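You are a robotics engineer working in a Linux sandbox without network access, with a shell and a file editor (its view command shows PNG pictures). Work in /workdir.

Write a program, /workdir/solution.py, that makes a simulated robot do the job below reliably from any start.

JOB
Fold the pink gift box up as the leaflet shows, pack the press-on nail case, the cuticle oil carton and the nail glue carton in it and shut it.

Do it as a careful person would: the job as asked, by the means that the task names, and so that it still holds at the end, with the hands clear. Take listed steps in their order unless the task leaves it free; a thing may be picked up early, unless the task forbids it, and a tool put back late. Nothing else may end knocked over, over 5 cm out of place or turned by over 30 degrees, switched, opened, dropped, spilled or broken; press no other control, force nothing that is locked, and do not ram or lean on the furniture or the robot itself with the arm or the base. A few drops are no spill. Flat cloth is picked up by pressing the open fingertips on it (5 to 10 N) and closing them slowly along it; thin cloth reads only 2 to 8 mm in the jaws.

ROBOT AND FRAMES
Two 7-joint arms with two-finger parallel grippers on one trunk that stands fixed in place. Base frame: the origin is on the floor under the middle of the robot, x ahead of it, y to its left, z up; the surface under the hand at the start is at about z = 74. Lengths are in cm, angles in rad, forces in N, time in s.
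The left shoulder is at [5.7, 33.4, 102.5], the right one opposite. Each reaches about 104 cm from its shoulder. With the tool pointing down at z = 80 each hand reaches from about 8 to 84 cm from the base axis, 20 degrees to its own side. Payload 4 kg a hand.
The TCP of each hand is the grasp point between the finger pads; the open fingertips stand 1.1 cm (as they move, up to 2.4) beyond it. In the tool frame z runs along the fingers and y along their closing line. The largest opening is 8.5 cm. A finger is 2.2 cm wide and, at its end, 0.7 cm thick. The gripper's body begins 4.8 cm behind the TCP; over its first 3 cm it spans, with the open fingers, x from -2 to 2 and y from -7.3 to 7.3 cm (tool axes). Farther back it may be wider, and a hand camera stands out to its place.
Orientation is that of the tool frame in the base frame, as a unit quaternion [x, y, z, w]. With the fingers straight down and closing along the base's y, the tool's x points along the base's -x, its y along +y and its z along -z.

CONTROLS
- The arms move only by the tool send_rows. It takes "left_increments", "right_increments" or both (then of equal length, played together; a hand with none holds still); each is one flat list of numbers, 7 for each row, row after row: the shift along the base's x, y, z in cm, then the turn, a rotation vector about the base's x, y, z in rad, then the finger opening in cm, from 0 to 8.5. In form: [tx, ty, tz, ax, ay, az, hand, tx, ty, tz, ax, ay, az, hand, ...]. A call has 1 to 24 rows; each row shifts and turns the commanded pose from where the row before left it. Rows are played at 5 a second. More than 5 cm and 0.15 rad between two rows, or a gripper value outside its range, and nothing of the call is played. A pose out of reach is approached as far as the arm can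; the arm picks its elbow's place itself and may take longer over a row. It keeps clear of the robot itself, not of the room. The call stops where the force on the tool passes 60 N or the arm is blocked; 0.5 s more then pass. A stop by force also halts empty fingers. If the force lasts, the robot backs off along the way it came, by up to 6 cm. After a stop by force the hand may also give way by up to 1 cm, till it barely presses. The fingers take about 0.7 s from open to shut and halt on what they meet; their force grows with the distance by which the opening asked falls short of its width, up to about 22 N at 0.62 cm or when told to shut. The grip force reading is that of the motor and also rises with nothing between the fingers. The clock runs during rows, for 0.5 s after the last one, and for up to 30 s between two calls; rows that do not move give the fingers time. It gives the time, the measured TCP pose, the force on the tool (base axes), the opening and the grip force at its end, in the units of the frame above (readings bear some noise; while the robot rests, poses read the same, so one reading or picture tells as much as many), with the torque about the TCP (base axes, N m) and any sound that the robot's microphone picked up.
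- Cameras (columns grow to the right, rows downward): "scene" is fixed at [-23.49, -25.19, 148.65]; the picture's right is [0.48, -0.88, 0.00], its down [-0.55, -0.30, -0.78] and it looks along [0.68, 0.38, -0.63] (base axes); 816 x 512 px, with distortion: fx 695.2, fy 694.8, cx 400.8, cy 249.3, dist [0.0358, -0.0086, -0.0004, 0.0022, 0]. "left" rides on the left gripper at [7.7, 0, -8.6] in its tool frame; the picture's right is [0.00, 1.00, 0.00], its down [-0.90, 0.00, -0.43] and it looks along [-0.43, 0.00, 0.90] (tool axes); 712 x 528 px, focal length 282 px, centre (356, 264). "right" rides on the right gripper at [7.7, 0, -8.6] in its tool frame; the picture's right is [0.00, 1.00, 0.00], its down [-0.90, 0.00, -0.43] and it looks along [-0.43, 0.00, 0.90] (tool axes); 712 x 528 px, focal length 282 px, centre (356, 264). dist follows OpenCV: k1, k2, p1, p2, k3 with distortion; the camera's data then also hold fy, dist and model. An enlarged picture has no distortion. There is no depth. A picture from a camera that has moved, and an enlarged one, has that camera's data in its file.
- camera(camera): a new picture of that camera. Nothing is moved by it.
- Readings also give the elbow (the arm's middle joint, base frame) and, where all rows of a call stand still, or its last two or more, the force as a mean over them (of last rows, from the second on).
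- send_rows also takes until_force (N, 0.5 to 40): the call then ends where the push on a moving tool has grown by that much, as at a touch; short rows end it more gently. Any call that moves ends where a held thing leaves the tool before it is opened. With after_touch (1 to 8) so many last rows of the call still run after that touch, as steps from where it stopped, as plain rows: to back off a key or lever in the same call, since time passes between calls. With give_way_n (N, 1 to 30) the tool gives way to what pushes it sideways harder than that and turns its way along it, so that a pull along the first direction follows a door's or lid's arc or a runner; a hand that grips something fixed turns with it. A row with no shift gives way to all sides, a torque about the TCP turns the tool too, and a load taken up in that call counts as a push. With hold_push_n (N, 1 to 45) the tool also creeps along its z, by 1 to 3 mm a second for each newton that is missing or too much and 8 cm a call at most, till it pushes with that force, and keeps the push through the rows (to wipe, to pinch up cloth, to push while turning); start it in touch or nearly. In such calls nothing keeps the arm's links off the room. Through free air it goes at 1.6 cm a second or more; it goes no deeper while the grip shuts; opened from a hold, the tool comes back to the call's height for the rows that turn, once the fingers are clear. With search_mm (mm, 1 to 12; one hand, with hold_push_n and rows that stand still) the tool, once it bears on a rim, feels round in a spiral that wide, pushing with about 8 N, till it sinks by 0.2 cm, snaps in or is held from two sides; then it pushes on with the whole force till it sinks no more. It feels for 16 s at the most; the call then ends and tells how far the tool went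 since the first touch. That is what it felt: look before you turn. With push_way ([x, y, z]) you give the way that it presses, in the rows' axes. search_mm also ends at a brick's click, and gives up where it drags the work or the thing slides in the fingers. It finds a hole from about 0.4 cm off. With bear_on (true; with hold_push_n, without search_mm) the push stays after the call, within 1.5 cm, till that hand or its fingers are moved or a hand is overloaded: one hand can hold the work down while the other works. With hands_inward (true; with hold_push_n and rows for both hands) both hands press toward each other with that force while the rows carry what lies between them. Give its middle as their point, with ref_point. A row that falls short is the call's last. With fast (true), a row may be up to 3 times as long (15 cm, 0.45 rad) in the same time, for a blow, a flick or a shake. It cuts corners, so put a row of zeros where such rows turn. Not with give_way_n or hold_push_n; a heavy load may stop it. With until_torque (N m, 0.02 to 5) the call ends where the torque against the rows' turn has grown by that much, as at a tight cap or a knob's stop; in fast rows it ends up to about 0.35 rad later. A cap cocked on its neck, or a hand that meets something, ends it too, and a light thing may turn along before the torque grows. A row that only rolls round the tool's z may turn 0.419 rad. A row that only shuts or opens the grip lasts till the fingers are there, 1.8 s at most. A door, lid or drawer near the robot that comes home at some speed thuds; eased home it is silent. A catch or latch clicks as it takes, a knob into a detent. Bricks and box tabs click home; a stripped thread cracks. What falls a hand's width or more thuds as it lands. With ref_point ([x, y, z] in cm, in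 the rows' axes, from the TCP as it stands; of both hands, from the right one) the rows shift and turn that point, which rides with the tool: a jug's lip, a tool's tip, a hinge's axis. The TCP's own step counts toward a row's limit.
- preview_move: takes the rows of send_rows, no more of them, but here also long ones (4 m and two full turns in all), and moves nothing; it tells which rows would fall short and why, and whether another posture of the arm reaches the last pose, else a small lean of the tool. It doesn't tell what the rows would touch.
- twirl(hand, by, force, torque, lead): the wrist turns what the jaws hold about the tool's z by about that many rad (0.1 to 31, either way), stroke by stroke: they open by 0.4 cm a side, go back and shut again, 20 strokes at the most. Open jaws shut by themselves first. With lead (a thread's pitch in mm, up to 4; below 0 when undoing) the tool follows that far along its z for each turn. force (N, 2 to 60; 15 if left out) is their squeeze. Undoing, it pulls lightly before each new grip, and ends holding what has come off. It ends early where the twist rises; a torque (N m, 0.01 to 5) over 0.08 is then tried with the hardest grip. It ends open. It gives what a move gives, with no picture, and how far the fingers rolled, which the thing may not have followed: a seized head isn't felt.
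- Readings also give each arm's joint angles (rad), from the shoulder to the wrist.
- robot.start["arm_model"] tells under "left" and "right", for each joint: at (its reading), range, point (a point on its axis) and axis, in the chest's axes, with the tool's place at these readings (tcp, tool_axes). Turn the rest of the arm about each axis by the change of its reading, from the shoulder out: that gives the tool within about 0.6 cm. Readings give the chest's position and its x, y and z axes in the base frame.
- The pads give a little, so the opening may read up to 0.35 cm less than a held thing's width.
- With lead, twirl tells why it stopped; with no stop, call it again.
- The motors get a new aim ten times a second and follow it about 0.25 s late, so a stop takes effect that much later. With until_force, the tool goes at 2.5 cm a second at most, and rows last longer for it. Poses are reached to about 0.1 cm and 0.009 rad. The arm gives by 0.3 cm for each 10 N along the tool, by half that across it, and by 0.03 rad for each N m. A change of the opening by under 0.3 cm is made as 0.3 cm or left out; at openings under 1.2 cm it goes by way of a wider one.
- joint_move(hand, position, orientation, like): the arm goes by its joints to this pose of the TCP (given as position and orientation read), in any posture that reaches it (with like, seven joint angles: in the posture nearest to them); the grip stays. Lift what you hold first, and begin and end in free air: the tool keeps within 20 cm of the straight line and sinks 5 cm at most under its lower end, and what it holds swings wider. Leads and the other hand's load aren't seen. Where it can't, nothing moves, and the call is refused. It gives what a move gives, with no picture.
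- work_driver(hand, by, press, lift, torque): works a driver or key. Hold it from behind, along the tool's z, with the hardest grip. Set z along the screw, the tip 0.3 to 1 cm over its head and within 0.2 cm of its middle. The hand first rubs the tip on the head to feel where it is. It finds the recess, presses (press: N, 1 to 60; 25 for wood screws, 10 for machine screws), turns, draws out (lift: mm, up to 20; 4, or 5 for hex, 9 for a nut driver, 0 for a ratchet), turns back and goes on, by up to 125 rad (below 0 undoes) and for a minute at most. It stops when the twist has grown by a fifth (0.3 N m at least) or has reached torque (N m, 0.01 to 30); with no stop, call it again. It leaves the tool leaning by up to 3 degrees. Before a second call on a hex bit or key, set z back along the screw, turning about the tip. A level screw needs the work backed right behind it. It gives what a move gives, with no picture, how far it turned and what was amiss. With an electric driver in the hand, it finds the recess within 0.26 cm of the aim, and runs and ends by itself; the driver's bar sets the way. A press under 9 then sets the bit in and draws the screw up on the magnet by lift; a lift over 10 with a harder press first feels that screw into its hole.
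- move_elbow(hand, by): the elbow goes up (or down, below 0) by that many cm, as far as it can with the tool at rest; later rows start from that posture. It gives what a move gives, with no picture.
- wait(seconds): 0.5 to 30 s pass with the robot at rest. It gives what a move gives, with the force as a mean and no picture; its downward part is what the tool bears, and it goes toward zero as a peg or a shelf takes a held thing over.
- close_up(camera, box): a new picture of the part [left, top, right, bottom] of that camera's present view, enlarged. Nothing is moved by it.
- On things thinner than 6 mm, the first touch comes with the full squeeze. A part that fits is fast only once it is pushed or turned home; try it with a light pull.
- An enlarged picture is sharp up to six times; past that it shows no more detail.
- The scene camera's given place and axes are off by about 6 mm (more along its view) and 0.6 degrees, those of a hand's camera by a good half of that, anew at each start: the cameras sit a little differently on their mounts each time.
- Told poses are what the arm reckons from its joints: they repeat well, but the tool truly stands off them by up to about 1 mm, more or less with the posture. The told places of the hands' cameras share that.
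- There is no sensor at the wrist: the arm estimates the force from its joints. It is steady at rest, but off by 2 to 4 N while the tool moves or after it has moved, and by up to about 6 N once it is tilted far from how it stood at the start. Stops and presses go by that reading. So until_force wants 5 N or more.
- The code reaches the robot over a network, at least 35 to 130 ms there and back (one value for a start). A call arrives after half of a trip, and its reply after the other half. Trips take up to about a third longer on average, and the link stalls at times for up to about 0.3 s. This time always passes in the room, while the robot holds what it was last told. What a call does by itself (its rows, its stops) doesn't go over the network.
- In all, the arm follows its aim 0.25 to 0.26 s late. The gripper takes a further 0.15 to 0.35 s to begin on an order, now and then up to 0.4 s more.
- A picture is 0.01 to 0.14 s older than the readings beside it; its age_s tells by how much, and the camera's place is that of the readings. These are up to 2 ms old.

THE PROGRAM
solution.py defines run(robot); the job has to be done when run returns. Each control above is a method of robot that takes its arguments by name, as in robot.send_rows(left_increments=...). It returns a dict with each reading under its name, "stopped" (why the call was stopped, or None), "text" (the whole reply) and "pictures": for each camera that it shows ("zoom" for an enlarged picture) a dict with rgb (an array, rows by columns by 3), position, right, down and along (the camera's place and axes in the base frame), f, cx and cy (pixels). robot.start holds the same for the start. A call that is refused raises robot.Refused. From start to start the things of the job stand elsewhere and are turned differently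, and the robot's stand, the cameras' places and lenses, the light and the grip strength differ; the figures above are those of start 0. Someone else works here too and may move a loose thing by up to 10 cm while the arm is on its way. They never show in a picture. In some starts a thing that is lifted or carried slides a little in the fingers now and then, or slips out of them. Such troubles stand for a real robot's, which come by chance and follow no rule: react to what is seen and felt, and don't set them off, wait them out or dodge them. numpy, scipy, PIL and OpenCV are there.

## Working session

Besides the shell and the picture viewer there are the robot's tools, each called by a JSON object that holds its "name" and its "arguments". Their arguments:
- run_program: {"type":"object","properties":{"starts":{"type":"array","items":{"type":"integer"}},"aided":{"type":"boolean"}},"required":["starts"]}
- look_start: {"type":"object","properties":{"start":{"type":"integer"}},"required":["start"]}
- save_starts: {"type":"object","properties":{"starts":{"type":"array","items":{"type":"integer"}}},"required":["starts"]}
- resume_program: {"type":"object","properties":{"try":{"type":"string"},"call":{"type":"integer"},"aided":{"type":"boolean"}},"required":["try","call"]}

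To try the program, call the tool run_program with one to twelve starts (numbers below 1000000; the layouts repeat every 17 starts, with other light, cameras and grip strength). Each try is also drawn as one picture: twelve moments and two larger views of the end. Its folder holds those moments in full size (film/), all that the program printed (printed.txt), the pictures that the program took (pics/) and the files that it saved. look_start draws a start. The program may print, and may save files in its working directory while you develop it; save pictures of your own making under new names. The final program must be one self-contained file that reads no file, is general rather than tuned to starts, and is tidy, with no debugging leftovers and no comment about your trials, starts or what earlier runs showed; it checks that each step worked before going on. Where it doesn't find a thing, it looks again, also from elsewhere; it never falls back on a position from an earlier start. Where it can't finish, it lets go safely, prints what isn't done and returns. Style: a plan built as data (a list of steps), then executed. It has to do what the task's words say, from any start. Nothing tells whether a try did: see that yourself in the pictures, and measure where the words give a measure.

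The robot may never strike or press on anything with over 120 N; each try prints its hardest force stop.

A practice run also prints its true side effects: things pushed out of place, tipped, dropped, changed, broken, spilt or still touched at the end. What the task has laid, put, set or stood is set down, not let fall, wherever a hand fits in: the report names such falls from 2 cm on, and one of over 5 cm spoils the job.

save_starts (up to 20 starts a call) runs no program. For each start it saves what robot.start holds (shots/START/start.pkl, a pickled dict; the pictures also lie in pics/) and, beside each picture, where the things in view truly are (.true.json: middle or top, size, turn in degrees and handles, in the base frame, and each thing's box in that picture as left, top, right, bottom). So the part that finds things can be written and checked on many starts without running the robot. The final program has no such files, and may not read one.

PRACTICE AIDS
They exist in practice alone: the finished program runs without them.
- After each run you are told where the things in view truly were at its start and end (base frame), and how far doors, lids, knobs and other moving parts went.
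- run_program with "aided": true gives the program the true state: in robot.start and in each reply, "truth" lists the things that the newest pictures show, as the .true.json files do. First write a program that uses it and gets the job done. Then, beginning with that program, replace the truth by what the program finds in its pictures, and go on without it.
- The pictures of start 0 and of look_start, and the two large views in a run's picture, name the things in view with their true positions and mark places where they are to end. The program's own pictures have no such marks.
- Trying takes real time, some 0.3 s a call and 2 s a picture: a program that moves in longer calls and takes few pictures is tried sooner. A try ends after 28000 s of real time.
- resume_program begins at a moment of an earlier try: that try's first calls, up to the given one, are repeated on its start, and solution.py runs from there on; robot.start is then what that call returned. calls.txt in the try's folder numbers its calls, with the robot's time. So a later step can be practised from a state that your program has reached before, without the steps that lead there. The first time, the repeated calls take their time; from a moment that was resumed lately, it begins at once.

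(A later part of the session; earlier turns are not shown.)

{"name": "run_program", "arguments": {"starts": [306852,313688,317106,327360,330778,310270,300016,320524,334196,341032,347868,354704]}}

```text
start 306852: the program ran to its end; ended at 303 s after 133 calls; force stops 0; side effects: none; picture: runs/100_start306852/film.png
truly, at the start (base frame, cm): pink gift box middle [41.5, 17.7, 74.1], turned -85.0 degrees; press-on nail case middle [29.7, -11.3, 75.6], turned 25.0 degrees; pink gift box inside top [41.6, 17.7, 74.3], turned -85.0 degrees; cuticle oil carton middle [36.9, -7.9, 75.8], turned -65.0 degrees; nail glue carton middle [43.1, -5.0, 75.6], turned -65.0 degrees; pink gift box left lid wing middle [56.9, 28.5, 74.1], turned to 0.0 degrees (shut 90.0, open 0.0); pink gift box left back ear middle [48.7, 28.7, 74.1], turned to 0.0 degrees (shut 90.0, open 0.0); pink gift box lid middle [57.5, 19.2, 74.1], turned to -0.0 degrees (shut 90.0, open 0.0); pink gift box left side middle [40.5, 28.0, 74.1], turned to 0.0 degrees (shut 90.0, open 0.0); pink gift box back wall middle [49.8, 18.5, 74.1], turned to -0.0 degrees (shut 90.0, open 0.0); pink gift box lid flap middle [64.8, 19.9, 74.1], turned to 0.0 degrees (shut 90.0, open 0.0); gift box leaflet middle [73.0, 54.6, 87.3], turned -99.0 degrees; pink gift box right lid wing middle [58.6, 10.0, 74.1], turned to 0.0 degrees (shut 90.0, open 0.0); pink gift box left front ear middle [32.0, 27.2, 74.1], turned to -0.0 degrees (shut 90.0, open 0.0); order board middle [36.2, -8.2, 74.4], turned -65.0 degrees; pink gift box right back ear middle [50.6, 8.2, 74.1], turned to 0.0 degrees (shut 90.0, open 0.0)
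truly, at the end (base frame, cm): pink gift box middle [28.8, 28.3, 74.2], turned -84.0 degrees; press-on nail case middle [29.7, -11.3, 75.6], turned 25.0 degrees; pink gift box inside top [29.0, 28.3, 74.3], turned -84.0 degrees; cuticle oil carton middle [36.9, -7.9, 75.8], turned -65.0 degrees; nail glue carton middle [43.1, -5.0, 75.6], turned -65.0 degrees; pink gift box left back ear middle [35.4, 38.8, 76.3], turned to -39.2 degrees (shut 90.0, open 0.0); pink gift box left side middle [27.9, 36.4, 76.3], turned to 89.9 degrees (shut 90.0, open 0.0); pink gift box right side middle [29.9, 18.0, 74.2], turned to 0.1 degrees (shut 90.0, open 0.0); pink gift box right back ear middle [38.1, 19.0, 74.2], turned to 0.2 degrees (shut 90.0, open 0.0); pink gift box left front ear middle [19.8, 37.2, 76.3], turned to -39.1 degrees (shut 90.0, open 0.0); pink gift box left lid wing middle [44.1, 39.3, 74.2], turned to 0.0 degrees (shut 90.0, open 0.0); pink gift box right front ear middle [21.4, 17.1, 74.2], turned to 0.1 degrees (shut 90.0, open 0.0); pink gift box back wall middle [37.1, 29.2, 74.1], turned to -0.0 degrees (shut 90.0, open 0.0); pink gift box right lid wing middle [46.1, 20.9, 74.2], turned to 0.1 degrees (shut 90.0, open 0.0); pink gift box lid middle [44.8, 30.0, 74.2], turned to 0.0 degrees (shut 90.0, open 0.0); pink gift box front wall middle [20.5, 27.4, 74.2], turned to 0.1 degrees (shut 90.0, open 0.0)
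truly, parts that move: pink gift box left lid wing turns from 90 (shut) to 0 (open) degrees: 0 at the start, 0 to 0 on the way, 0 at the end; pink gift box left back ear turns from 90 (shut) to 0 (open) degrees: 0 at the start, -75.1 to 0.1 on the way, -39.2 at the end; pink gift box lid turns from 90 (shut) to 0 (open) degrees: -0 at the start, -0.1 to -0 on the way, 0 at the end; pink gift box left side turns from 90 (shut) to 0 (open) degrees: 0 at the start, 0 to 159.7 on the way, 89.9 at the end; pink gift box back wall turns from 90 (shut) to 0 (open) degrees: -0 at the start, -0 to 0.2 on the way, -0 at the end; pink gift box lid flap turns from 90 (shut) to 0 (open) degrees: 0 at the start, 0 to 0 on the way, -0 at the end; pink gift box right lid wing turns from 90 (shut) to 0 (open) degrees: 0 at the start, 0 to 0.1 on the way, 0.1 at the end; pink gift box left front ear turns from 90 (shut) to 0 (open) degrees: -0 at the start, -75.2 to -0 on the way, -39.1 at the end
making room for the tray: a pose was out of reach
making room for the tray: not done yet
making room for the tray: a pose was out of reach
making room for the tray: not done yet
making room for the tray: a pose was out of reach
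making room for the tray: not done yet
making room for the tray: a pose was out of reach
making room for the tray: not done yet
making room for the tray: a pose was out of reach
making room for the tray: not done yet
making room for the tray: a pose was out of reach
making room for the tray: not done yet
Giving up: making room for the tray did not work.
Not done: making room for the tray, raising the right side, folding in the left ears, folding in the right ears, raising the front wall, locking the front wall, making room for the lid, creasing the back wall, folding the left wing, folding the flap, folding the right wing, setting the tray down, packing the press-on nail case, packing the cuticle oil carton, packing the nail glue carton, tucking the flap in, pressing the lid home

start 313688: the program ran to its end; ended at 962 s after 426 calls; force stops 0; side effects: none; picture: runs/100_start313688/film.png
truly, at the start (base frame, cm): pink gift box middle [48.6, 17.8, 74.1], turned -75.0 degrees; press-on nail case middle [42.1, -5.2, 75.6], turned -97.0 degrees; pink gift box inside top [48.8, 17.8, 74.3], turned -75.0 degrees; cuticle oil carton middle [41.1, -13.1, 75.8], turned 173.0 degrees; nail glue carton middle [40.3, -19.9, 75.6], turned 173.0 degrees; order board middle [41.2, -12.3, 74.4], turned 173.0 degrees; pink gift box front wall middle [40.6, 15.7, 74.1], turned to -0.0 degrees (shut 90.0, open 0.0); pink gift box wall top middle [38.2, 15.1, 74.1], turned to -0.0 degrees (shut 90.0, open 0.0); pink gift box inner wall middle [35.8, 14.5, 74.1], turned to -0.0 degrees (shut 90.0, open 0.0); pink gift box left front ear middle [37.8, 25.6, 74.1], turned to -0.0 degrees (shut 90.0, open 0.0); pink gift box left side middle [46.0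, 27.8, 74.1], turned to 0.0 degrees (shut 90.0, open 0.0); pink gift box right front ear middle [42.9, 5.7, 74.1], turned to -0.0 degrees (shut 90.0, open 0.0); pink gift box right side middle [51.2, 7.8, 74.1], turned to 0.0 degrees (shut 90.0, open 0.0); pink gift box back wall middle [56.7, 19.9, 74.1], turned to -0.0 degrees (shut 90.0, open 0.0); pink gift box left back ear middle [54.0, 29.8, 74.1], turned to 0.0 degrees (shut 90.0, open 0.0); pink gift box right back ear middle [59.2, 9.9, 74.1], turned to 0.0 degrees (shut 90.0, open 0.0)
truly, at the end (base frame, cm): pink gift box middle [45.3, 15.7, 74.1], turned -85.0 degrees; pink gift box inside top [45.5, 15.7, 74.3], turned -85.0 degrees; pink gift box left lid wing middle [45.1, 23.3, 76.5], turned to 91.9 degrees (shut 90.0, open 0.0); pink gift box left side middle [44.5, 23.8, 76.3], turned to 89.8 degrees (shut 90.0, open 0.0); pink gift box right lid wing middle [46.6, 8.0, 76.5], turned to 89.4 degrees (shut 90.0, open 0.0); pink gift box right side middle [46.1, 7.5, 76.3], turned to 89.8 degrees (shut 90.0, open 0.0); pink gift box lid middle [46.0, 15.7, 78.1], turned to 96.0 degrees (shut 90.0, open 0.0); pink gift box wall top middle [39.5, 15.1, 78.4], turned to 91.3 degrees (shut 90.0, open 0.0); pink gift box back wall middle [51.5, 16.3, 76.3], turned to 87.3 degrees (shut 90.0, open 0.0); pink gift box inner wall middle [39.8, 15.1, 76.3], turned to 87.7 degrees (shut 90.0, open 0.0); pink gift box front wall middle [39.1, 15.1, 76.3], turned to 89.3 degrees (shut 90.0, open 0.0); pink gift box lid flap middle [40.3, 15.2, 76.1], turned to 83.4 degrees (shut 90.0, open 0.0); order board middle [41.2, -12.3, 74.4], turned 173.0 degrees; gift box leaflet middle [72.5, 54.8, 87.3], turned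 -107.0 degrees
truly, parts that move: pink gift box front wall turns from 90 (shut) to 0 (open) degrees: -0 at the start, -0 to 90.7 on the way, 89.3 at the end; pink gift box wall top turns from 90 (shut) to 0 (open) degrees: -0 at the start, -0 to 93.8 on the way, 91.3 at the end; pink gift box inner wall turns from 90 (shut) to 0 (open) degrees: -0 at the start, -0 to 112.3 on the way, 87.7 at the end; pink gift box left front ear turns from 90 (shut) to 0 (open) degrees: -0 at the start, -71.7 to 147.5 on the way, 89.5 at the end; pink gift box left side turns from 90 (shut) to 0 (open) degrees: 0 at the start, 0 to 158.6 on the way, 89.8 at the end; pink gift box right front ear turns from 90 (shut) to 0 (open) degrees: -0 at the start, -70.1 to 148.2 on the way, 89.5 at the end; pink gift box right side turns from 90 (shut) to 0 (open) degrees: 0 at the start, 0 to 158.2 on the way, 89.8 at the end; pink gift box back wall turns from 90 (shut) to 0 (open) degrees: -0 at the start, -0.2 to 90.6 on the way, 87.3 at the end
The box is folded, packed and shut.

start 317106: the program ran to its end; ended at 978 s after 445 calls; force stops 0; side effects: none; picture: runs/100_start317106/film.png
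truly, at the start (base frame, cm): pink gift box middle [39.1, 18.7, 74.1], turned -98.0 degrees; press-on nail case middle [51.3, -16.8, 75.6], turned -176.0 degrees; pink gift box inside top [39.3, 18.7, 74.3], turned -98.0 degrees; cuticle oil carton middle [43.3, -17.3, 75.8], turned 94.0 degrees; nail glue carton middle [36.5, -17.7, 75.6], turned 94.0 degrees; pink gift box left back ear middle [48.8, 27.7, 74.1], turned to 0.0 degrees (shut 90.0, open 0.0); order board middle [44.1, -17.2, 74.4], turned 94.0 degrees; pink gift box back wall middle [47.3, 17.5, 74.1], turned to -0.0 degrees (shut 90.0, open 0.0); pink gift box left lid wing middle [56.7, 25.5, 74.1], turned to 0.0 degrees (shut 90.0, open 0.0); pink gift box left side middle [40.6, 28.9, 74.1], turned to 0.0 degrees (shut 90.0, open 0.0); pink gift box lid middle [55.1, 16.4, 74.1], turned to -0.0 degrees (shut 90.0, open 0.0); pink gift box left front ear middle [32.2, 30.2, 74.1], turned to -0.0 degrees (shut 90.0, open 0.0); pink gift box lid flap middle [62.3, 15.3, 74.1], turned to 0.0 degrees (shut 90.0, open 0.0); pink gift box right back ear middle [45.8, 7.4, 74.1], turned to 0.0 degrees (shut 90.0, open 0.0); pink gift box front wall middle [30.9, 20.0, 74.1], turned to -0.0 degrees (shut 90.0, open 0.0); pink gift box right lid wing middle [54.0, 7.2, 74.1], turned to 0.0 degrees (shut 90.0, open 0.0)
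truly, at the end (base frame, cm): pink gift box middle [42.8, 11.5, 74.1], turned -84.0 degrees; pink gift box inside top [43.0, 11.5, 74.3], turned -84.0 degrees; pink gift box left lid wing middle [42.6, 19.1, 76.5], turned to 93.3 degrees (shut 90.0, open 0.0); pink gift box left side middle [42.0, 19.6, 76.3], turned to 89.8 degrees (shut 90.0, open 0.0); pink gift box right lid wing middle [44.1, 3.9, 76.5], turned to 90.9 degrees (shut 90.0, open 0.0); pink gift box right side middle [43.6, 3.3, 76.3], turned to 89.8 degrees (shut 90.0, open 0.0); pink gift box lid middle [43.5, 11.5, 78.1], turned to 96.0 degrees (shut 90.0, open 0.0); pink gift box wall top middle [37.0, 10.9, 78.5], turned to 90.3 degrees (shut 90.0, open 0.0); pink gift box back wall middle [49.0, 12.1, 76.3], turned to 87.3 degrees (shut 90.0, open 0.0); pink gift box inner wall middle [37.4, 10.9, 76.3], turned to 88.8 degrees (shut 90.0, open 0.0); pink gift box front wall middle [36.7, 10.8, 76.3], turned to 89.3 degrees (shut 90.0, open 0.0); pink gift box lid flap middle [37.8, 11.0, 76.1], turned to 83.4 degrees (shut 90.0, open 0.0); order board middle [44.1, -17.2, 74.4], turned 94.0 degrees; gift box leaflet middle [70.3, 52.6, 87.3], turned -93.0 degrees
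truly, parts that move: pink gift box left back ear turns from 90 (shut) to 0 (open) degrees: 0 at the start, -75.6 to 145.2 on the way, 89.4 at the end; pink gift box back wall turns from 90 (shut) to 0 (open) degrees: -0 at the start, -0.2 to 90.6 on the way, 87.3 at the end; pink gift box left lid wing turns from 90 (shut) to 0 (open) degrees: 0 at the start, 0 to 164.5 on the way, 93.3 at the end; pink gift box left side turns from 90 (shut) to 0 (open) degrees: 0 at the start, 0 to 159.9 on the way, 89.8 at the end; pink gift box lid turns from 90 (shut) to 0 (open) degrees: -0 at the start, -0.2 to 96.1 on the way, 96 at the end; pink gift box left front ear turns from 90 (shut) to 0 (open) degrees: -0 at the start, -75.6 to 147 on the way, 89.5 at the end; pink gift box lid flap turns from 90 (shut) to 0 (open) degrees: 0 at the start, 0 to 102.1 on the way, 83.4 at the end; pink gift box right back ear turns from 90 (shut) to 0 (open) degrees: 0 at the start, -69.2 to 146.6 on the way, 89.4 at the end
packing the press-on nail case: the fingers do not get round the press-on nail case
packing the press-on nail case: not done yet
The box is folded, packed and shut.

start 327360: the program ran to its end; ended at 1033 s after 465 calls; force stops 0; side effects: none; picture: runs/100_start327360/film.png
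truly, at the start (base frame, cm): pink gift box middle [52.8, 23.2, 74.1], turned -105.0 degrees; press-on nail case middle [45.4, -18.5, 75.6], turned 117.0 degrees; pink gift box inside top [53.0, 23.1, 74.3], turned -105.0 degrees; cuticle oil carton middle [41.8, -11.4, 75.8], turned 27.0 degrees; nail glue carton middle [38.7, -5.3, 75.6], turned 27.0 degrees; pink gift box left side middle [55.5, 33.1, 74.1], turned to 0.0 degrees (shut 90.0, open 0.0); pink gift box left front ear middle [47.2, 35.3, 74.1], turned to -0.0 degrees (shut 90.0, open 0.0); pink gift box front wall middle [44.7, 25.3, 74.1], turned to -0.0 degrees (shut 90.0, open 0.0); pink gift box left back ear middle [63.5, 30.9, 74.1], turned to 0.0 degrees (shut 90.0, open 0.0); pink gift box wall top middle [42.3, 26.0, 74.1], turned to -0.0 degrees (shut 90.0, open 0.0); pink gift box back wall middle [60.8, 21.0, 74.1], turned to -0.0 degrees (shut 90.0, open 0.0); pink gift box inner wall middle [40.0, 26.6, 74.1], turned to -0.0 degrees (shut 90.0, open 0.0); pink gift box right side middle [50.1, 13.2, 74.1], turned to 0.0 degrees (shut 90.0, open 0.0); pink gift box left lid wing middle [71.0, 27.8, 74.1], turned to 0.0 degrees (shut 90.0, open 0.0); pink gift box right front ear middle [41.9, 15.5, 74.1], turned to -0.0 degrees (shut 90.0, open 0.0); pink gift box lid middle [68.4, 19.0, 74.1], turned to -0.0 degrees (shut 90.0, open 0.0)
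truly, at the end (base frame, cm): pink gift box middle [45.2, 16.2, 74.1], turned -84.0 degrees; pink gift box inside top [45.4, 16.2, 74.3], turned -84.0 degrees; pink gift box left lid wing middle [44.9, 23.8, 76.5], turned to 93.4 degrees (shut 90.0, open 0.0); pink gift box left side middle [44.3, 24.3, 76.3], turned to 89.8 degrees (shut 90.0, open 0.0); pink gift box right lid wing middle [46.6, 8.6, 76.5], turned to 89.1 degrees (shut 90.0, open 0.0); pink gift box right side middle [46.1, 8.1, 76.3], turned to 90.0 degrees (shut 90.0, open 0.0); pink gift box lid middle [45.9, 16.2, 78.1], turned to 96.0 degrees (shut 90.0, open 0.0); pink gift box wall top middle [39.4, 15.5, 78.4], turned to 91.8 degrees (shut 90.0, open 0.0); pink gift box back wall middle [51.4, 16.8, 76.3], turned to 87.3 degrees (shut 90.0, open 0.0); pink gift box inner wall middle [39.8, 15.6, 76.3], turned to 87.3 degrees (shut 90.0, open 0.0); pink gift box front wall middle [39.0, 15.5, 76.3], turned to 89.3 degrees (shut 90.0, open 0.0); pink gift box lid flap middle [40.2, 15.6, 76.1], turned to 83.4 degrees (shut 90.0, open 0.0); order board middle [42.1, -12.1, 74.4], turned 27.0 degrees; gift box leaflet middle [70.5, 58.8, 87.3], turned -84.0 degrees
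truly, parts that move: pink gift box left side turns from 90 (shut) to 0 (open) degrees: 0 at the start, 0 to 159.6 on the way, 89.8 at the end; pink gift box left front ear turns from 90 (shut) to 0 (open) degrees: -0 at the start, -74.9 to 146.8 on the way, 89.5 at the end; pink gift box front wall turns from 90 (shut) to 0 (open) degrees: -0 at the start, -0 to 90.7 on the way, 89.3 at the end; pink gift box left back ear turns from 90 (shut) to 0 (open) degrees: 0 at the start, -74.8 to 147.5 on the way, 89.3 at the end; pink gift box wall top turns from 90 (shut) to 0 (open) degrees: -0 at the start, -0 to 98.4 on the way, 91.8 at the end; pink gift box back wall turns from 90 (shut) to 0 (open) degrees: -0 at the start, -0.1 to 90.6 on the way, 87.3 at the end; pink gift box inner wall turns from 90 (shut) to 0 (open) degrees: -0 at the start, -0 to 109.1 on the way, 87.3 at the end; pink gift box right side turns from 90 (shut) to 0 (open) degrees: 0 at the start, 0 to 157.8 on the way, 90 at the end
raising the right side: not done yet
packing the press-on nail case: the press-on nail case has slipped from the fingers
packing the press-on nail case: not done yet
The box is folded, packed and shut.

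start 330778: the program ran to its end; ended at 959 s after 426 calls; force stops 0; side effects: none; picture: runs/100_start330778/film.png
truly, at the start (base frame, cm): pink gift box middle [43.8, 7.9, 74.1], turned -103.0 degrees; press-on nail case middle [36.0, -16.7, 75.6], turned -17.0 degrees; pink gift box inside top [43.9, 7.9, 74.3], turned -103.0 degrees; cuticle oil carton middle [43.7, -19.1, 75.8], turned -107.0 degrees; nail glue carton middle [50.2, -21.0, 75.6], turned -107.0 degrees; pink gift box back wall middle [51.9, 6.1, 74.1], turned to -0.0 degrees (shut 90.0, open 0.0); pink gift box right side middle [41.5, -2.1, 74.1], turned to 0.0 degrees (shut 90.0, open 0.0); pink gift box right back ear middle [49.6, -3.9, 74.1], turned to 0.0 degrees (shut 90.0, open 0.0); pink gift box front wall middle [35.6, 9.8, 74.1], turned to -0.0 degrees (shut 90.0, open 0.0); pink gift box left side middle [46.0, 18.0, 74.1], turned to 0.0 degrees (shut 90.0, open 0.0); pink gift box wall top middle [33.2, 10.3, 74.1], turned to -0.0 degrees (shut 90.0, open 0.0); pink gift box right front ear middle [33.2, -0.2, 74.1], turned to -0.0 degrees (shut 90.0, open 0.0); pink gift box left back ear middle [54.1, 16.2, 74.1], turned to 0.0 degrees (shut 90.0, open 0.0); pink gift box lid middle [59.5, 4.4, 74.1], turned to -0.0 degrees (shut 90.0, open 0.0); pink gift box right lid wing middle [57.7, -4.7, 74.1], turned to 0.0 degrees (shut 90.0, open 0.0); pink gift box inner wall middle [30.8, 10.9, 74.1], turned to -0.0 degrees (shut 90.0, open 0.0)
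truly, at the end (base frame, cm): pink gift box middle [42.7, 7.1, 74.1], turned -83.0 degrees; pink gift box inside top [42.9, 7.1, 74.3], turned -83.0 degrees; pink gift box left lid wing middle [42.4, 14.7, 76.5], turned to 93.0 degrees (shut 90.0, open 0.0); pink gift box left side middle [41.8, 15.1, 76.3], turned to 90.3 degrees (shut 90.0, open 0.0); pink gift box right lid wing middle [44.1, -0.5, 76.5], turned to 92.1 degrees (shut 90.0, open 0.0); pink gift box right side middle [43.7, -1.0, 76.3], turned to 89.8 degrees (shut 90.0, open 0.0); pink gift box lid middle [43.4, 7.1, 78.1], turned to 96.0 degrees (shut 90.0, open 0.0); pink gift box wall top middle [36.9, 6.4, 78.4], turned to 91.2 degrees (shut 90.0, open 0.0); pink gift box inner wall middle [37.3, 6.4, 76.3], turned to 87.9 degrees (shut 90.0, open 0.0); order board middle [42.9, -18.8, 74.4], turned -107.0 degrees; pink gift box back wall middle [48.9, 7.8, 76.3], turned to 87.3 degrees (shut 90.0, open 0.0); pink gift box front wall middle [36.6, 6.3, 76.3], turned to 89.3 degrees (shut 90.0, open 0.0); pink gift box lid flap middle [37.7, 6.5, 76.1], turned to 83.4 degrees (shut 90.0, open 0.0); gift box leaflet middle [65.6, 49.6, 87.3], turned -91.0 degrees
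truly, parts that move: pink gift box back wall turns from 90 (shut) to 0 (open) degrees: -0 at the start, -0.3 to 90.6 on the way, 87.3 at the end; pink gift box right side turns from 90 (shut) to 0 (open) degrees: 0 at the start, 0 to 158.7 on the way, 89.8 at the end; pink gift box right back ear turns from 90 (shut) to 0 (open) degrees: 0 at the start, -72 to 147.6 on the way, 89.3 at the end; pink gift box front wall turns from 90 (shut) to 0 (open) degrees: -0 at the start, -0 to 90.7 on the way, 89.3 at the end; pink gift box left side turns from 90 (shut) to 0 (open) degrees: 0 at the start, 0 to 159.8 on the way, 90.3 at the end; pink gift box wall top turns from 90 (shut) to 0 (open) degrees: -0 at the start, -0 to 93.8 on the way, 91.2 at the end; pink gift box right front ear turns from 90 (shut) to 0 (open) degrees: -0 at the start, -72 to 146.7 on the way, 89.5 at the end; pink gift box left back ear turns from 90 (shut) to 0 (open) degrees: 0 at the start, -75.4 to 147.8 on the way, 89.4 at the end
The box is folded, packed and shut.

start 310270: the program ran to its end; ended at 950 s after 429 calls; force stops 0; side effects: none; picture: runs/100_start310270/film.png
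truly, at the start (base frame, cm): pink gift box middle [42.5, 17.4, 74.1], turned -95.0 degrees; press-on nail case middle [48.3, -4.4, 75.6], turned -107.0 degrees; pink gift box inside top [42.7, 17.4, 74.3], turned -95.0 degrees; cuticle oil carton middle [46.0, -12.1, 75.8], turned 163.0 degrees; nail glue carton middle [44.0, -18.6, 75.6], turned 163.0 degrees; order board middle [46.2, -11.3, 74.4], turned 163.0 degrees; pink gift box back wall middle [50.8, 16.6, 74.1], turned to -0.0 degrees (shut 90.0, open 0.0); pink gift box left back ear middle [51.7, 26.9, 74.1], turned to 0.0 degrees (shut 90.0, open 0.0); pink gift box lid middle [58.6, 15.9, 74.1], turned to -0.0 degrees (shut 90.0, open 0.0); pink gift box left side middle [43.5, 27.7, 74.1], turned to 0.0 degrees (shut 90.0, open 0.0); pink gift box left lid wing middle [59.7, 25.1, 74.1], turned to 0.0 degrees (shut 90.0, open 0.0); pink gift box right back ear middle [49.7, 6.4, 74.1], turned to 0.0 degrees (shut 90.0, open 0.0); pink gift box right lid wing middle [57.9, 6.6, 74.1], turned to 0.0 degrees (shut 90.0, open 0.0); pink gift box right side middle [41.5, 7.1, 74.1], turned to 0.0 degrees (shut 90.0, open 0.0); pink gift box lid flap middle [65.9, 15.2, 74.1], turned to 0.0 degrees (shut 90.0, open 0.0); pink gift box front wall middle [34.2, 18.2, 74.1], turned to -0.0 degrees (shut 90.0, open 0.0)
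truly, at the end (base frame, cm): pink gift box middle [44.0, 17.9, 74.1], turned -85.0 degrees; pink gift box inside top [44.1, 17.9, 74.3], turned -85.0 degrees; pink gift box left lid wing middle [43.9, 25.6, 76.5], turned to 91.9 degrees (shut 90.0, open 0.0); pink gift box left side middle [43.3, 26.0, 76.3], turned to 89.9 degrees (shut 90.0, open 0.0); pink gift box right lid wing middle [45.1, 10.3, 76.5], turned to 90.8 degrees (shut 90.0, open 0.0); pink gift box right side middle [44.6, 9.8, 76.3], turned to 89.8 degrees (shut 90.0, open 0.0); pink gift box lid middle [44.7, 18.0, 78.1], turned to 96.1 degrees (shut 90.0, open 0.0); pink gift box wall top middle [38.1, 17.4, 78.4], turned to 90.8 degrees (shut 90.0, open 0.0); pink gift box back wall middle [50.2, 18.4, 76.3], turned to 87.3 degrees (shut 90.0, open 0.0); pink gift box inner wall middle [38.5, 17.5, 76.3], turned to 89.6 degrees (shut 90.0, open 0.0); pink gift box front wall middle [37.8, 17.4, 76.3], turned to 89.4 degrees (shut 90.0, open 0.0); pink gift box lid flap middle [38.9, 17.5, 76.1], turned to 81.8 degrees (shut 90.0, open 0.0); order board middle [46.2, -11.3, 74.4], turned 163.0 degrees; gift box leaflet middle [75.6, 57.8, 87.3], turned -86.0 degrees
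truly, parts that move: pink gift box back wall turns from 90 (shut) to 0 (open) degrees: -0 at the start, -0.2 to 90.6 on the way, 87.3 at the end; pink gift box left back ear turns from 90 (shut) to 0 (open) degrees: 0 at the start, -74.2 to 147.6 on the way, 89.4 at the end; pink gift box lid turns from 90 (shut) to 0 (open) degrees: -0 at the start, -0.2 to 96.2 on the way, 96.1 at the end; pink gift box left side turns from 90 (shut) to 0 (open) degrees: 0 at the start, 0 to 159.4 on the way, 89.9 at the end; pink gift box left lid wing turns from 90 (shut) to 0 (open) degrees: 0 at the start, 0 to 162.5 on the way, 91.9 at the end; pink gift box right back ear turns from 90 (shut) to 0 (open) degrees: 0 at the start, -69.8 to 147.8 on the way, 89.3 at the end; pink gift box right lid wing turns from 90 (shut) to 0 (open) degrees: 0 at the start, 0 to 160.8 on the way, 90.8 at the end; pink gift box right side turns from 90 (shut) to 0 (open) degrees: 0 at the start, 0 to 158.1 on the way, 89.8 at the end
The box is folded, packed and shut.

start 300016: the program ran to its end; ended at 1002 s after 450 calls; force stops 0; side effects: none; picture: runs/100_start300016/film.png
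truly, at the start (base frame, cm): pink gift box middle [42.1, 19.0, 74.1], turned -144.0 degrees; press-on nail case middle [49.4, -16.4, 75.6], turned 175.0 degrees; pink gift box inside top [42.2, 18.9, 74.3], turned -144.0 degrees; cuticle oil carton middle [41.4, -15.8, 75.8], turned 85.0 degrees; nail glue carton middle [34.6, -15.2, 75.6], turned 85.0 degrees; order board middle [42.2, -15.8, 74.4], turned 85.0 degrees; pink gift box left side middle [50.4, 25.1, 74.1], turned to 0.0 degrees (shut 90.0, open 0.0); pink gift box lid flap middle [55.8, 0.0, 74.1], turned to 0.0 degrees (shut 90.0, open 0.0); pink gift box left back ear middle [55.3, 18.4, 74.1], turned to 0.0 degrees (shut 90.0, open 0.0); pink gift box right lid wing middle [44.2, 0.3, 74.1], turned to 0.0 degrees (shut 90.0, open 0.0); pink gift box back wall middle [47.0, 12.3, 74.1], turned to -0.0 degrees (shut 90.0, open 0.0); pink gift box left front ear middle [45.4, 32.0, 74.1], turned to -0.0 degrees (shut 90.0, open 0.0); pink gift box front wall middle [37.2, 25.8, 74.1], turned to -0.0 degrees (shut 90.0, open 0.0); pink gift box left lid wing middle [59.2, 11.2, 74.1], turned to 0.0 degrees (shut 90.0, open 0.0); pink gift box wall top middle [35.7, 27.8, 74.1], turned to -0.0 degrees (shut 90.0, open 0.0); pink gift box lid middle [51.5, 5.9, 74.1], turned to -0.0 degrees (shut 90.0, open 0.0)
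truly, at the end (base frame, cm): pink gift box middle [45.0, 12.8, 74.1], turned -84.0 degrees; pink gift box inside top [45.1, 12.8, 74.3], turned -84.0 degrees; pink gift box left lid wing middle [44.7, 20.4, 76.5], turned to 91.6 degrees (shut 90.0, open 0.0); pink gift box left side middle [44.1, 20.9, 76.3], turned to 90.2 degrees (shut 90.0, open 0.0); pink gift box right lid wing middle [46.3, 5.2, 76.5], turned to 92.6 degrees (shut 90.0, open 0.0); pink gift box right side middle [45.8, 4.7, 76.3], turned to 89.9 degrees (shut 90.0, open 0.0); pink gift box lid middle [45.7, 12.9, 78.1], turned to 96.0 degrees (shut 90.0, open 0.0); pink gift box wall top middle [39.1, 12.2, 78.4], turned to 90.7 degrees (shut 90.0, open 0.0); pink gift box back wall middle [51.2, 13.4, 76.3], turned to 87.3 degrees (shut 90.0, open 0.0); pink gift box inner wall middle [39.5, 12.2, 76.3], turned to 88.6 degrees (shut 90.0, open 0.0); pink gift box front wall middle [38.8, 12.1, 76.3], turned to 89.3 degrees (shut 90.0, open 0.0); pink gift box lid flap middle [40.0, 12.2, 76.1], turned to 83.1 degrees (shut 90.0, open 0.0); order board middle [42.2, -15.8, 74.4], turned 85.0 degrees; gift box leaflet middle [65.4, 53.2, 87.3], turned -103.0 degrees
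truly, parts that move: pink gift box left side turns from 90 (shut) to 0 (open) degrees: 0 at the start, 0 to 158.9 on the way, 90.2 at the end; pink gift box lid flap turns from 90 (shut) to 0 (open) degrees: 0 at the start, 0 to 99.5 on the way, 83.1 at the end; pink gift box left back ear turns from 90 (shut) to 0 (open) degrees: 0 at the start, -72.6 to 148.7 on the way, 89.4 at the end; pink gift box right lid wing turns from 90 (shut) to 0 (open) degrees: 0 at the start, 0 to 163.1 on the way, 92.6 at the end; pink gift box back wall turns from 90 (shut) to 0 (open) degrees: -0 at the start, -0.3 to 90.6 on the way, 87.3 at the end; pink gift box left front ear turns from 90 (shut) to 0 (open) degrees: -0 at the start, -72.7 to 146.3 on the way, 89.5 at the end; pink gift box front wall turns from 90 (shut) to 0 (open) degrees: -0 at the start, -0 to 90.9 on the way, 89.3 at the end; pink gift box left lid wing turns from 90 (shut) to 0 (open) degrees: 0 at the start, 0 to 161.5 on the way, 91.6 at the end
raising the right side: not done yet
The box is folded, packed and shut.

start 320524: the program ran to its end; ended at 977 s after 423 calls; force stops 0; side effects: none; picture: runs/100_start320524/film.png
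truly, at the start (base frame, cm): pink gift box middle [41.2, 15.9, 74.1], turned -95.0 degrees; press-on nail case middle [39.8, -12.2, 75.6], turned -122.0 degrees; pink gift box inside top [41.4, 15.9, 74.3], turned -95.0 degrees; cuticle oil carton middle [35.6, -19.0, 75.8], turned 148.0 degrees; pink gift box left back ear middle [50.3, 25.4, 74.1], turned to 0.0 degrees (shut 90.0, open 0.0); pink gift box back wall middle [49.5, 15.2, 74.1], turned to -0.0 degrees (shut 90.0, open 0.0); pink gift box left side middle [42.1, 26.1, 74.1], turned to 0.0 degrees (shut 90.0, open 0.0); pink gift box left lid wing middle [58.3, 23.8, 74.1], turned to 0.0 degrees (shut 90.0, open 0.0); pink gift box lid middle [57.3, 14.5, 74.1], turned to -0.0 degrees (shut 90.0, open 0.0); pink gift box left front ear middle [33.5, 26.8, 74.1], turned to -0.0 degrees (shut 90.0, open 0.0); pink gift box front wall middle [32.9, 16.6, 74.1], turned to -0.0 degrees (shut 90.0, open 0.0); pink gift box lid flap middle [64.6, 13.9, 74.1], turned to 0.0 degrees (shut 90.0, open 0.0); pink gift box right back ear middle [48.6, 4.9, 74.1], turned to 0.0 degrees (shut 90.0, open 0.0); pink gift box right lid wing middle [56.8, 5.3, 74.1], turned to 0.0 degrees (shut 90.0, open 0.0); pink gift box right side middle [40.3, 5.6, 74.1], turned to 0.0 degrees (shut 90.0, open 0.0); pink gift box wall top middle [30.4, 16.8, 74.1], turned to -0.0 degrees (shut 90.0, open 0.0)
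truly, at the end (base frame, cm): pink gift box middle [41.6, 7.3, 74.1], turned -84.0 degrees; pink gift box inside top [41.8, 7.3, 74.3], turned -84.0 degrees; pink gift box left lid wing middle [41.4, 15.0, 76.5], turned to 93.1 degrees (shut 90.0, open 0.0); pink gift box left side middle [40.8, 15.4, 76.3], turned to 90.0 degrees (shut 90.0, open 0.0); pink gift box right lid wing middle [42.9, -0.2, 76.5], turned to 91.8 degrees (shut 90.0, open 0.0); pink gift box right side middle [42.4, -0.8, 76.3], turned to 89.8 degrees (shut 90.0, open 0.0); pink gift box lid middle [42.3, 7.4, 78.1], turned to 96.0 degrees (shut 90.0, open 0.0); pink gift box wall top middle [35.8, 6.7, 78.4], turned to 90.8 degrees (shut 90.0, open 0.0); pink gift box back wall middle [47.8, 7.9, 76.3], turned to 87.3 degrees (shut 90.0, open 0.0); pink gift box inner wall middle [36.2, 6.8, 76.3], turned to 88.3 degrees (shut 90.0, open 0.0); pink gift box front wall middle [35.5, 6.7, 76.3], turned to 89.3 degrees (shut 90.0, open 0.0); pink gift box lid flap middle [36.6, 6.8, 76.1], turned to 83.4 degrees (shut 90.0, open 0.0); order board middle [36.0, -18.4, 74.4], turned 148.0 degrees; gift box leaflet middle [69.1, 48.2, 87.3], turned -96.0 degrees
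truly, parts that move: pink gift box left back ear turns from 90 (shut) to 0 (open) degrees: 0 at the start, -75.9 to 146.1 on the way, 89.4 at the end; pink gift box back wall turns from 90 (shut) to 0 (open) degrees: -0 at the start, -0.4 to 90.7 on the way, 87.3 at the end; pink gift box left side turns from 90 (shut) to 0 (open) degrees: 0 at the start, 0 to 160 on the way, 90 at the end; pink gift box left lid wing turns from 90 (shut) to 0 (open) degrees: 0 at the start, 0 to 164.3 on the way, 93.1 at the end; pink gift box lid turns from 90 (shut) to 0 (open) degrees: -0 at the start, -0.2 to 96.2 on the way, 96 at the end; pink gift box left front ear turns from 90 (shut) to 0 (open) degrees: -0 at the start, -76 to 148.6 on the way, 89.5 at the end; pink gift box front wall turns from 90 (shut) to 0 (open) degrees: -0 at the start, -0 to 90.8 on the way, 89.3 at the end; pink gift box lid flap turns from 90 (shut) to 0 (open) degrees: 0 at the start, 0 to 101.3 on the way, 83.4 at the end
The box is folded, packed and shut.

start 334196: the program ran to its end; ended at 939 s after 426 calls; force stops 0; side effects: none; picture: runs/100_start334196/film.png
truly, at the start (base frame, cm): pink gift box middle [42.5, 5.5, 74.1], turned -71.0 degrees; press-on nail case middle [37.1, -17.9, 75.6], turned -4.0 degrees; pink gift box inside top [42.6, 5.6, 74.3], turned -71.0 degrees; cuticle oil carton middle [45.1, -18.5, 75.8], turned -94.0 degrees; nail glue carton middle [51.9, -19.0, 75.6], turned -94.0 degrees; pink gift box back wall middle [50.3, 8.2, 74.1], turned to -0.0 degrees (shut 90.0, open 0.0); pink gift box lid middle [57.7, 10.8, 74.1], turned to -0.0 degrees (shut 90.0, open 0.0); pink gift box left lid wing middle [55.0, 19.6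, 74.1], turned to 0.0 degrees (shut 90.0, open 0.0); pink gift box left back ear middle [46.9, 17.9, 74.1], turned to 0.0 degrees (shut 90.0, open 0.0); pink gift box lid flap middle [64.7, 13.1, 74.1], turned to 0.0 degrees (shut 90.0, open 0.0); pink gift box right lid wing middle [61.0, 2.1, 74.1], turned to 0.0 degrees (shut 90.0, open 0.0); pink gift box right back ear middle [53.6, -1.5, 74.1], turned to 0.0 degrees (shut 90.0, open 0.0); pink gift box left side middle [39.1, 15.3, 74.1], turned to 0.0 degrees (shut 90.0, open 0.0); order board middle [44.3, -18.4, 74.4], turned -94.0 degrees; pink gift box right side middle [45.8, -4.2, 74.1], turned to 0.0 degrees (shut 90.0, open 0.0); pink gift box front wall middle [34.6, 2.8, 74.1], turned to -0.0 degrees (shut 90.0, open 0.0)
truly, at the end (base frame, cm): pink gift box middle [40.9, 3.3, 74.1], turned -85.0 degrees; pink gift box inside top [41.1, 3.3, 74.3], turned -85.0 degrees; pink gift box left lid wing middle [40.8, 11.0, 76.5], turned to 92.4 degrees (shut 90.0, open 0.0); pink gift box left side middle [40.2, 11.4, 76.3], turned to 89.8 degrees (shut 90.0, open 0.0); pink gift box right lid wing middle [42.1, -4.2, 76.5], turned to 92.7 degrees (shut 90.0, open 0.0); pink gift box right side middle [41.7, -4.8, 76.3], turned to 89.8 degrees (shut 90.0, open 0.0); pink gift box lid middle [41.6, 3.4, 78.1], turned to 96.0 degrees (shut 90.0, open 0.0); pink gift box wall top middle [35.1, 2.8, 78.4], turned to 91.0 degrees (shut 90.0, open 0.0); order board middle [44.3, -18.4, 74.4], turned -94.0 degrees; pink gift box inner wall middle [35.4, 2.8, 76.3], turned to 89.1 degrees (shut 90.0, open 0.0); pink gift box back wall middle [47.2, 3.9, 76.3], turned to 87.3 degrees (shut 90.0, open 0.0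); pink gift box front wall middle [34.8, 2.8, 76.3], turned to 89.4 degrees (shut 90.0, open 0.0); pink gift box lid flap middle [35.9, 2.9, 76.1], turned to 82.2 degrees (shut 90.0, open 0.0); gift box leaflet middle [72.3, 42.9, 87.3], turned -95.0 degrees
truly, parts that move: pink gift box back wall turns from 90 (shut) to 0 (open) degrees: -0 at the start, -0.2 to 90.6 on the way, 87.3 at the end; pink gift box lid turns from 90 (shut) to 0 (open) degrees: -0 at the start, -0.2 to 96.2 on the way, 96 at the end; pink gift box left lid wing turns from 90 (shut) to 0 (open) degrees: 0 at the start, 0 to 162.7 on the way, 92.4 at the end; pink gift box left back ear turns from 90 (shut) to 0 (open) degrees: 0 at the start, -72.8 to 147.7 on the way, 89.4 at the end; pink gift box lid flap turns from 90 (shut) to 0 (open) degrees: 0 at the start, 0 to 102.7 on the way, 82.2 at the end; pink gift box right lid wing turns from 90 (shut) to 0 (open) degrees: 0 at the start, 0 to 163.7 on the way, 92.7 at the end; pink gift box right back ear turns from 90 (shut) to 0 (open) degrees: 0 at the start, -73.3 to 148.5 on the way, 89.4 at the end; pink gift box left side turns from 90 (shut) to 0 (open) degrees: 0 at the start, 0 to 159 on the way, 89.8 at the end
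The box is folded, packed and shut.

start 341032: the program ran to its end; ended at 990 s after 443 calls; force stops 0; side effects: none; picture: runs/100_start341032/film.png
truly, at the start (base frame, cm): pink gift box middle [45.9, 14.9, 74.1], turned -111.0 degrees; press-on nail case middle [44.9, -30.3, 75.6], turned 66.0 degrees; pink gift box inside top [46.0, 14.8, 74.3], turned -111.0 degrees; cuticle oil carton middle [48.2, -23.0, 75.8], turned -24.0 degrees; nail glue carton middle [51.0, -16.8, 75.6], turned -24.0 degrees; order board middle [47.9, -23.8, 74.4], turned -24.0 degrees; pink gift box right side middle [42.1, 5.2, 74.1], turned to 0.0 degrees (shut 90.0, open 0.0); pink gift box right back ear middle [49.8, 2.3, 74.1], turned to 0.0 degrees (shut 90.0, open 0.0); pink gift box back wall middle [53.6, 11.8, 74.1], turned to -0.0 degrees (shut 90.0, open 0.0); pink gift box right front ear middle [34.2, 8.4, 74.1], turned to -0.0 degrees (shut 90.0, open 0.0); pink gift box right lid wing middle [57.8, 0.3, 74.1], turned to 0.0 degrees (shut 90.0, open 0.0); pink gift box front wall middle [38.1, 17.9, 74.1], turned to -0.0 degrees (shut 90.0, open 0.0); pink gift box lid middle [60.9, 9.0, 74.1], turned to -0.0 degrees (shut 90.0, open 0.0); pink gift box wall top middle [35.8, 18.8, 74.1], turned to -0.0 degrees (shut 90.0, open 0.0); pink gift box inner wall middle [33.5, 19.7, 74.1], turned to -0.0 degrees (shut 90.0, open 0.0); pink gift box left side middle [49.6, 24.5, 74.1], turned to 0.0 degrees (shut 90.0, open 0.0)
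truly, at the end (base frame, cm): pink gift box middle [44.1, 13.5, 74.1], turned -85.0 degrees; pink gift box inside top [44.2, 13.5, 74.3], turned -85.0 degrees; pink gift box left lid wing middle [43.9, 21.2, 76.5], turned to 91.9 degrees (shut 90.0, open 0.0); pink gift box right lid wing middle [45.3, 5.9, 76.5], turned to 91.0 degrees (shut 90.0, open 0.0); pink gift box right side middle [44.8, 5.4, 76.3], turned to 89.8 degrees (shut 90.0, open 0.0); pink gift box left side middle [43.4, 21.7, 76.3], turned to 89.8 degrees (shut 90.0, open 0.0); pink gift box lid middle [44.8, 13.6, 78.1], turned to 96.0 degrees (shut 90.0, open 0.0); pink gift box wall top middle [38.2, 13.0, 78.4], turned to 90.8 degrees (shut 90.0, open 0.0); pink gift box inner wall middle [38.6, 13.0, 76.3], turned to 88.3 degrees (shut 90.0, open 0.0); pink gift box back wall middle [50.3, 14.1, 76.3], turned to 87.3 degrees (shut 90.0, open 0.0); pink gift box front wall middle [37.9, 13.0, 76.3], turned to 89.3 degrees (shut 90.0, open 0.0); pink gift box lid flap middle [39.1, 13.1, 76.1], turned to 83.4 degrees (shut 90.0, open 0.0); order board middle [47.9, -23.8, 74.4], turned -24.0 degrees; gift box leaflet middle [74.9, 46.9, 87.3], turned -78.0 degrees
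truly, parts that move: pink gift box right side turns from 90 (shut) to 0 (open) degrees: 0 at the start, 0 to 158.2 on the way, 89.8 at the end; pink gift box right back ear turns from 90 (shut) to 0 (open) degrees: 0 at the start, -70.3 to 147.3 on the way, 89.4 at the end; pink gift box back wall turns from 90 (shut) to 0 (open) degrees: -0 at the start, -0.3 to 90.7 on the way, 87.3 at the end; pink gift box right front ear turns from 90 (shut) to 0 (open) degrees: -0 at the start, -70.3 to 148.1 on the way, 89.5 at the end; pink gift box right lid wing turns from 90 (shut) to 0 (open) degrees: 0 at the start, 0 to 162.2 on the way, 91 at the end; pink gift box front wall turns from 90 (shut) to 0 (open) degrees: -0 at the start, -0 to 90.7 on the way, 89.3 at the end; pink gift box lid turns from 90 (shut) to 0 (open) degrees: -0 at the start, -0.3 to 96.2 on the way, 96 at the end; pink gift box wall top turns from 90 (shut) to 0 (open) degrees: -0 at the start, -0 to 93.8 on the way, 90.8 at the end
packing the cuticle oil carton: the cuticle oil carton is not between the fingers
packing the cuticle oil carton: not done yet
The box is folded, packed and shut.

start 347868: the program ran to its end; ended at 1023 s after 451 calls; force stops 0; side effects: none; picture: runs/100_start347868/film.png
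truly, at the start (base frame, cm): pink gift box middle [43.3, 17.3, 74.1], turned -96.0 degrees; press-on nail case middle [44.7, -20.9, 75.6], turned 171.0 degrees; pink gift box inside top [43.4, 17.3, 74.3], turned -96.0 degrees; cuticle oil carton middle [36.8, -19.6, 75.8], turned 81.0 degrees; nail glue carton middle [30.1, -18.6, 75.6], turned 81.0 degrees; pink gift box right side middle [42.2, 7.0, 74.1], turned to 0.0 degrees (shut 90.0, open 0.0); pink gift box right back ear middle [50.4, 6.2, 74.1], turned to 0.0 degrees (shut 90.0, open 0.0); pink gift box back wall middle [51.5, 16.4, 74.1], turned to -0.0 degrees (shut 90.0, open 0.0); pink gift box right front ear middle [33.7, 8.0, 74.1], turned to -0.0 degrees (shut 90.0, open 0.0); pink gift box right lid wing middle [58.6, 6.3, 74.1], turned to 0.0 degrees (shut 90.0, open 0.0); pink gift box front wall middle [35.0, 18.2, 74.1], turned to -0.0 degrees (shut 90.0, open 0.0); pink gift box lid middle [59.3, 15.6, 74.1], turned to -0.0 degrees (shut 90.0, open 0.0); pink gift box wall top middle [32.5, 18.4, 74.1], turned to -0.0 degrees (shut 90.0, open 0.0); pink gift box inner wall middle [30.1, 18.7, 74.1], turned to -0.0 degrees (shut 90.0, open 0.0); order board middle [37.6, -19.7, 74.4], turned 81.0 degrees; pink gift box left side middle [44.4, 27.6, 74.1], turned to 0.0 degrees (shut 90.0, open 0.0)
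truly, at the end (base frame, cm): pink gift box middle [45.2, 12.8, 74.1], turned -84.0 degrees; pink gift box inside top [45.3, 12.9, 74.3], turned -84.0 degrees; pink gift box left lid wing middle [44.9, 20.5, 76.5], turned to 93.0 degrees (shut 90.0, open 0.0); pink gift box left side middle [44.4, 20.9, 76.3], turned to 90.3 degrees (shut 90.0, open 0.0); pink gift box right lid wing middle [46.4, 5.3, 76.5], turned to 91.0 degrees (shut 90.0, open 0.0); pink gift box right side middle [46.0, 4.7, 76.3], turned to 89.8 degrees (shut 90.0, open 0.0); pink gift box lid middle [45.9, 12.9, 78.1], turned to 96.0 degrees (shut 90.0, open 0.0); pink gift box wall top middle [39.3, 12.3, 78.4], turned to 90.9 degrees (shut 90.0, open 0.0); pink gift box inner wall middle [39.7, 12.3, 76.3], turned to 88.1 degrees (shut 90.0, open 0.0); pink gift box back wall middle [51.4, 13.4, 76.3], turned to 87.3 degrees (shut 90.0, open 0.0); pink gift box front wall middle [39.0, 12.2, 76.3], turned to 89.3 degrees (shut 90.0, open 0.0); pink gift box lid flap middle [40.2, 12.3, 76.1], turned to 83.4 degrees (shut 90.0, open 0.0); order board middle [37.6, -19.7, 74.4], turned 81.0 degrees; gift box leaflet middle [66.6, 53.6, 87.3], turned -97.0 degrees
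truly, parts that move: pink gift box right side turns from 90 (shut) to 0 (open) degrees: 0 at the start, 0 to 158.2 on the way, 89.8 at the end; pink gift box right back ear turns from 90 (shut) to 0 (open) degrees: 0 at the start, -70.2 to 146.9 on the way, 89.4 at the end; pink gift box back wall turns from 90 (shut) to 0 (open) degrees: -0 at the start, -0.1 to 90.6 on the way, 87.3 at the end; pink gift box right front ear turns from 90 (shut) to 0 (open) degrees: -0 at the start, -70.2 to 148.3 on the way, 89.5 at the end; pink gift box right lid wing turns from 90 (shut) to 0 (open) degrees: 0 at the start, 0 to 161.7 on the way, 91 at the end; pink gift box front wall turns from 90 (shut) to 0 (open) degrees: -0 at the start, -0 to 90.7 on the way, 89.3 at the end; pink gift box lid turns from 90 (shut) to 0 (open) degrees: -0 at the start, -0.2 to 96.2 on the way, 96 at the end; pink gift box wall top turns from 90 (shut) to 0 (open) degrees: -0 at the start, -0 to 93.8 on the way, 90.9 at the end
raising the right side: not done yet
The box is folded, packed and shut.

start 354704: the program ran to its end; ended at 980 s after 428 calls; force stops 0; side effects: none; picture: runs/100_start354704/film.png
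truly, at the start (base frame, cm): pink gift box middle [52.1, 24.0, 74.1], turned -118.0 degrees; press-on nail case middle [60.0, -2.9, 75.6], turned -134.0 degrees; pink gift box inside top [52.2, 23.9, 74.3], turned -118.0 degrees; cuticle oil carton middle [54.4, -8.7, 75.8], turned 136.0 degrees; nail glue carton middle [49.7, -13.6, 75.6], turned 136.0 degrees; pink gift box left front ear middle [49.4, 37.1, 74.1], turned to -0.0 degrees (shut 90.0, open 0.0); pink gift box left side middle [56.9, 33.1, 74.1], turned to 0.0 degrees (shut 90.0, open 0.0); order board middle [55.0, -8.1, 74.4], turned 136.0 degrees; pink gift box front wall middle [44.7, 27.9, 74.1], turned to -0.0 degrees (shut 90.0, open 0.0); pink gift box left back ear middle [64.2, 29.2, 74.1], turned to 0.0 degrees (shut 90.0, open 0.0); pink gift box wall top middle [42.5, 29.1, 74.1], turned to -0.0 degrees (shut 90.0, open 0.0); pink gift box inner wall middle [40.4, 30.3, 74.1], turned to -0.0 degrees (shut 90.0, open 0.0); pink gift box back wall middle [59.4, 20.1, 74.1], turned to -0.0 degrees (shut 90.0, open 0.0); pink gift box left lid wing middle [70.9, 24.5, 74.1], turned to 0.0 degrees (shut 90.0, open 0.0); pink gift box right front ear middle [39.7, 18.9, 74.1], turned to -0.0 degrees (shut 90.0, open 0.0); pink gift box right side middle [47.2, 14.9, 74.1], turned to 0.0 degrees (shut 90.0, open 0.0)
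truly, at the end (base frame, cm): pink gift box middle [42.3, 20.5, 74.1], turned -84.0 degrees; pink gift box inside top [42.5, 20.5, 74.3], turned -84.0 degrees; pink gift box left lid wing middle [42.1, 28.1, 76.5], turned to 93.1 degrees (shut 90.0, open 0.0); pink gift box right lid wing middle [43.6, 12.9, 76.5], turned to 89.7 degrees (shut 90.0, open 0.0); pink gift box left side middle [41.5, 28.6, 76.3], turned to 89.8 degrees (shut 90.0, open 0.0); pink gift box right side middle [43.1, 12.4, 76.3], turned to 89.8 degrees (shut 90.0, open 0.0); pink gift box lid middle [43.0, 20.6, 78.1], turned to 95.9 degrees (shut 90.0, open 0.0); pink gift box wall top middle [36.5, 19.9, 78.5], turned to 90.4 degrees (shut 90.0, open 0.0); pink gift box inner wall middle [36.8, 20.0, 76.3], turned to 89.8 degrees (shut 90.0, open 0.0); pink gift box back wall middle [48.5, 21.1, 76.3], turned to 87.3 degrees (shut 90.0, open 0.0); pink gift box lid flap middle [37.2, 20.0, 76.1], turned to 82.1 degrees (shut 90.0, open 0.0); pink gift box front wall middle [36.1, 19.9, 76.3], turned to 89.4 degrees (shut 90.0, open 0.0); order board middle [55.0, -8.1, 74.4], turned 136.0 degrees
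truly, parts that move: pink gift box left front ear turns from 90 (shut) to 0 (open) degrees: -0 at the start, -72 to 148 on the way, 89.5 at the end; pink gift box left side turns from 90 (shut) to 0 (open) degrees: 0 at the start, 0 to 158.8 on the way, 89.8 at the end; pink gift box front wall turns from 90 (shut) to 0 (open) degrees: -0 at the start, -0.3 to 90.7 on the way, 89.4 at the end; pink gift box left back ear turns from 90 (shut) to 0 (open) degrees: 0 at the start, -72 to 147.6 on the way, 89.3 at the end; pink gift box wall top turns from 90 (shut) to 0 (open) degrees: -0 at the start, -0 to 93.8 on the way, 90.4 at the end; pink gift box inner wall turns from 90 (shut) to 0 (open) degrees: -0 at the start, -0 to 125.9 on the way, 89.8 at the end; pink gift box back wall turns from 90 (shut) to 0 (open) degrees: -0 at the start, -0.2 to 90.7 on the way, 87.3 at the end; pink gift box left lid wing turns from 90 (shut) to 0 (open) degrees: 0 at the start, 0 to 164.4 on the way, 93.1 at the end
The box is folded, packed and shut.
```

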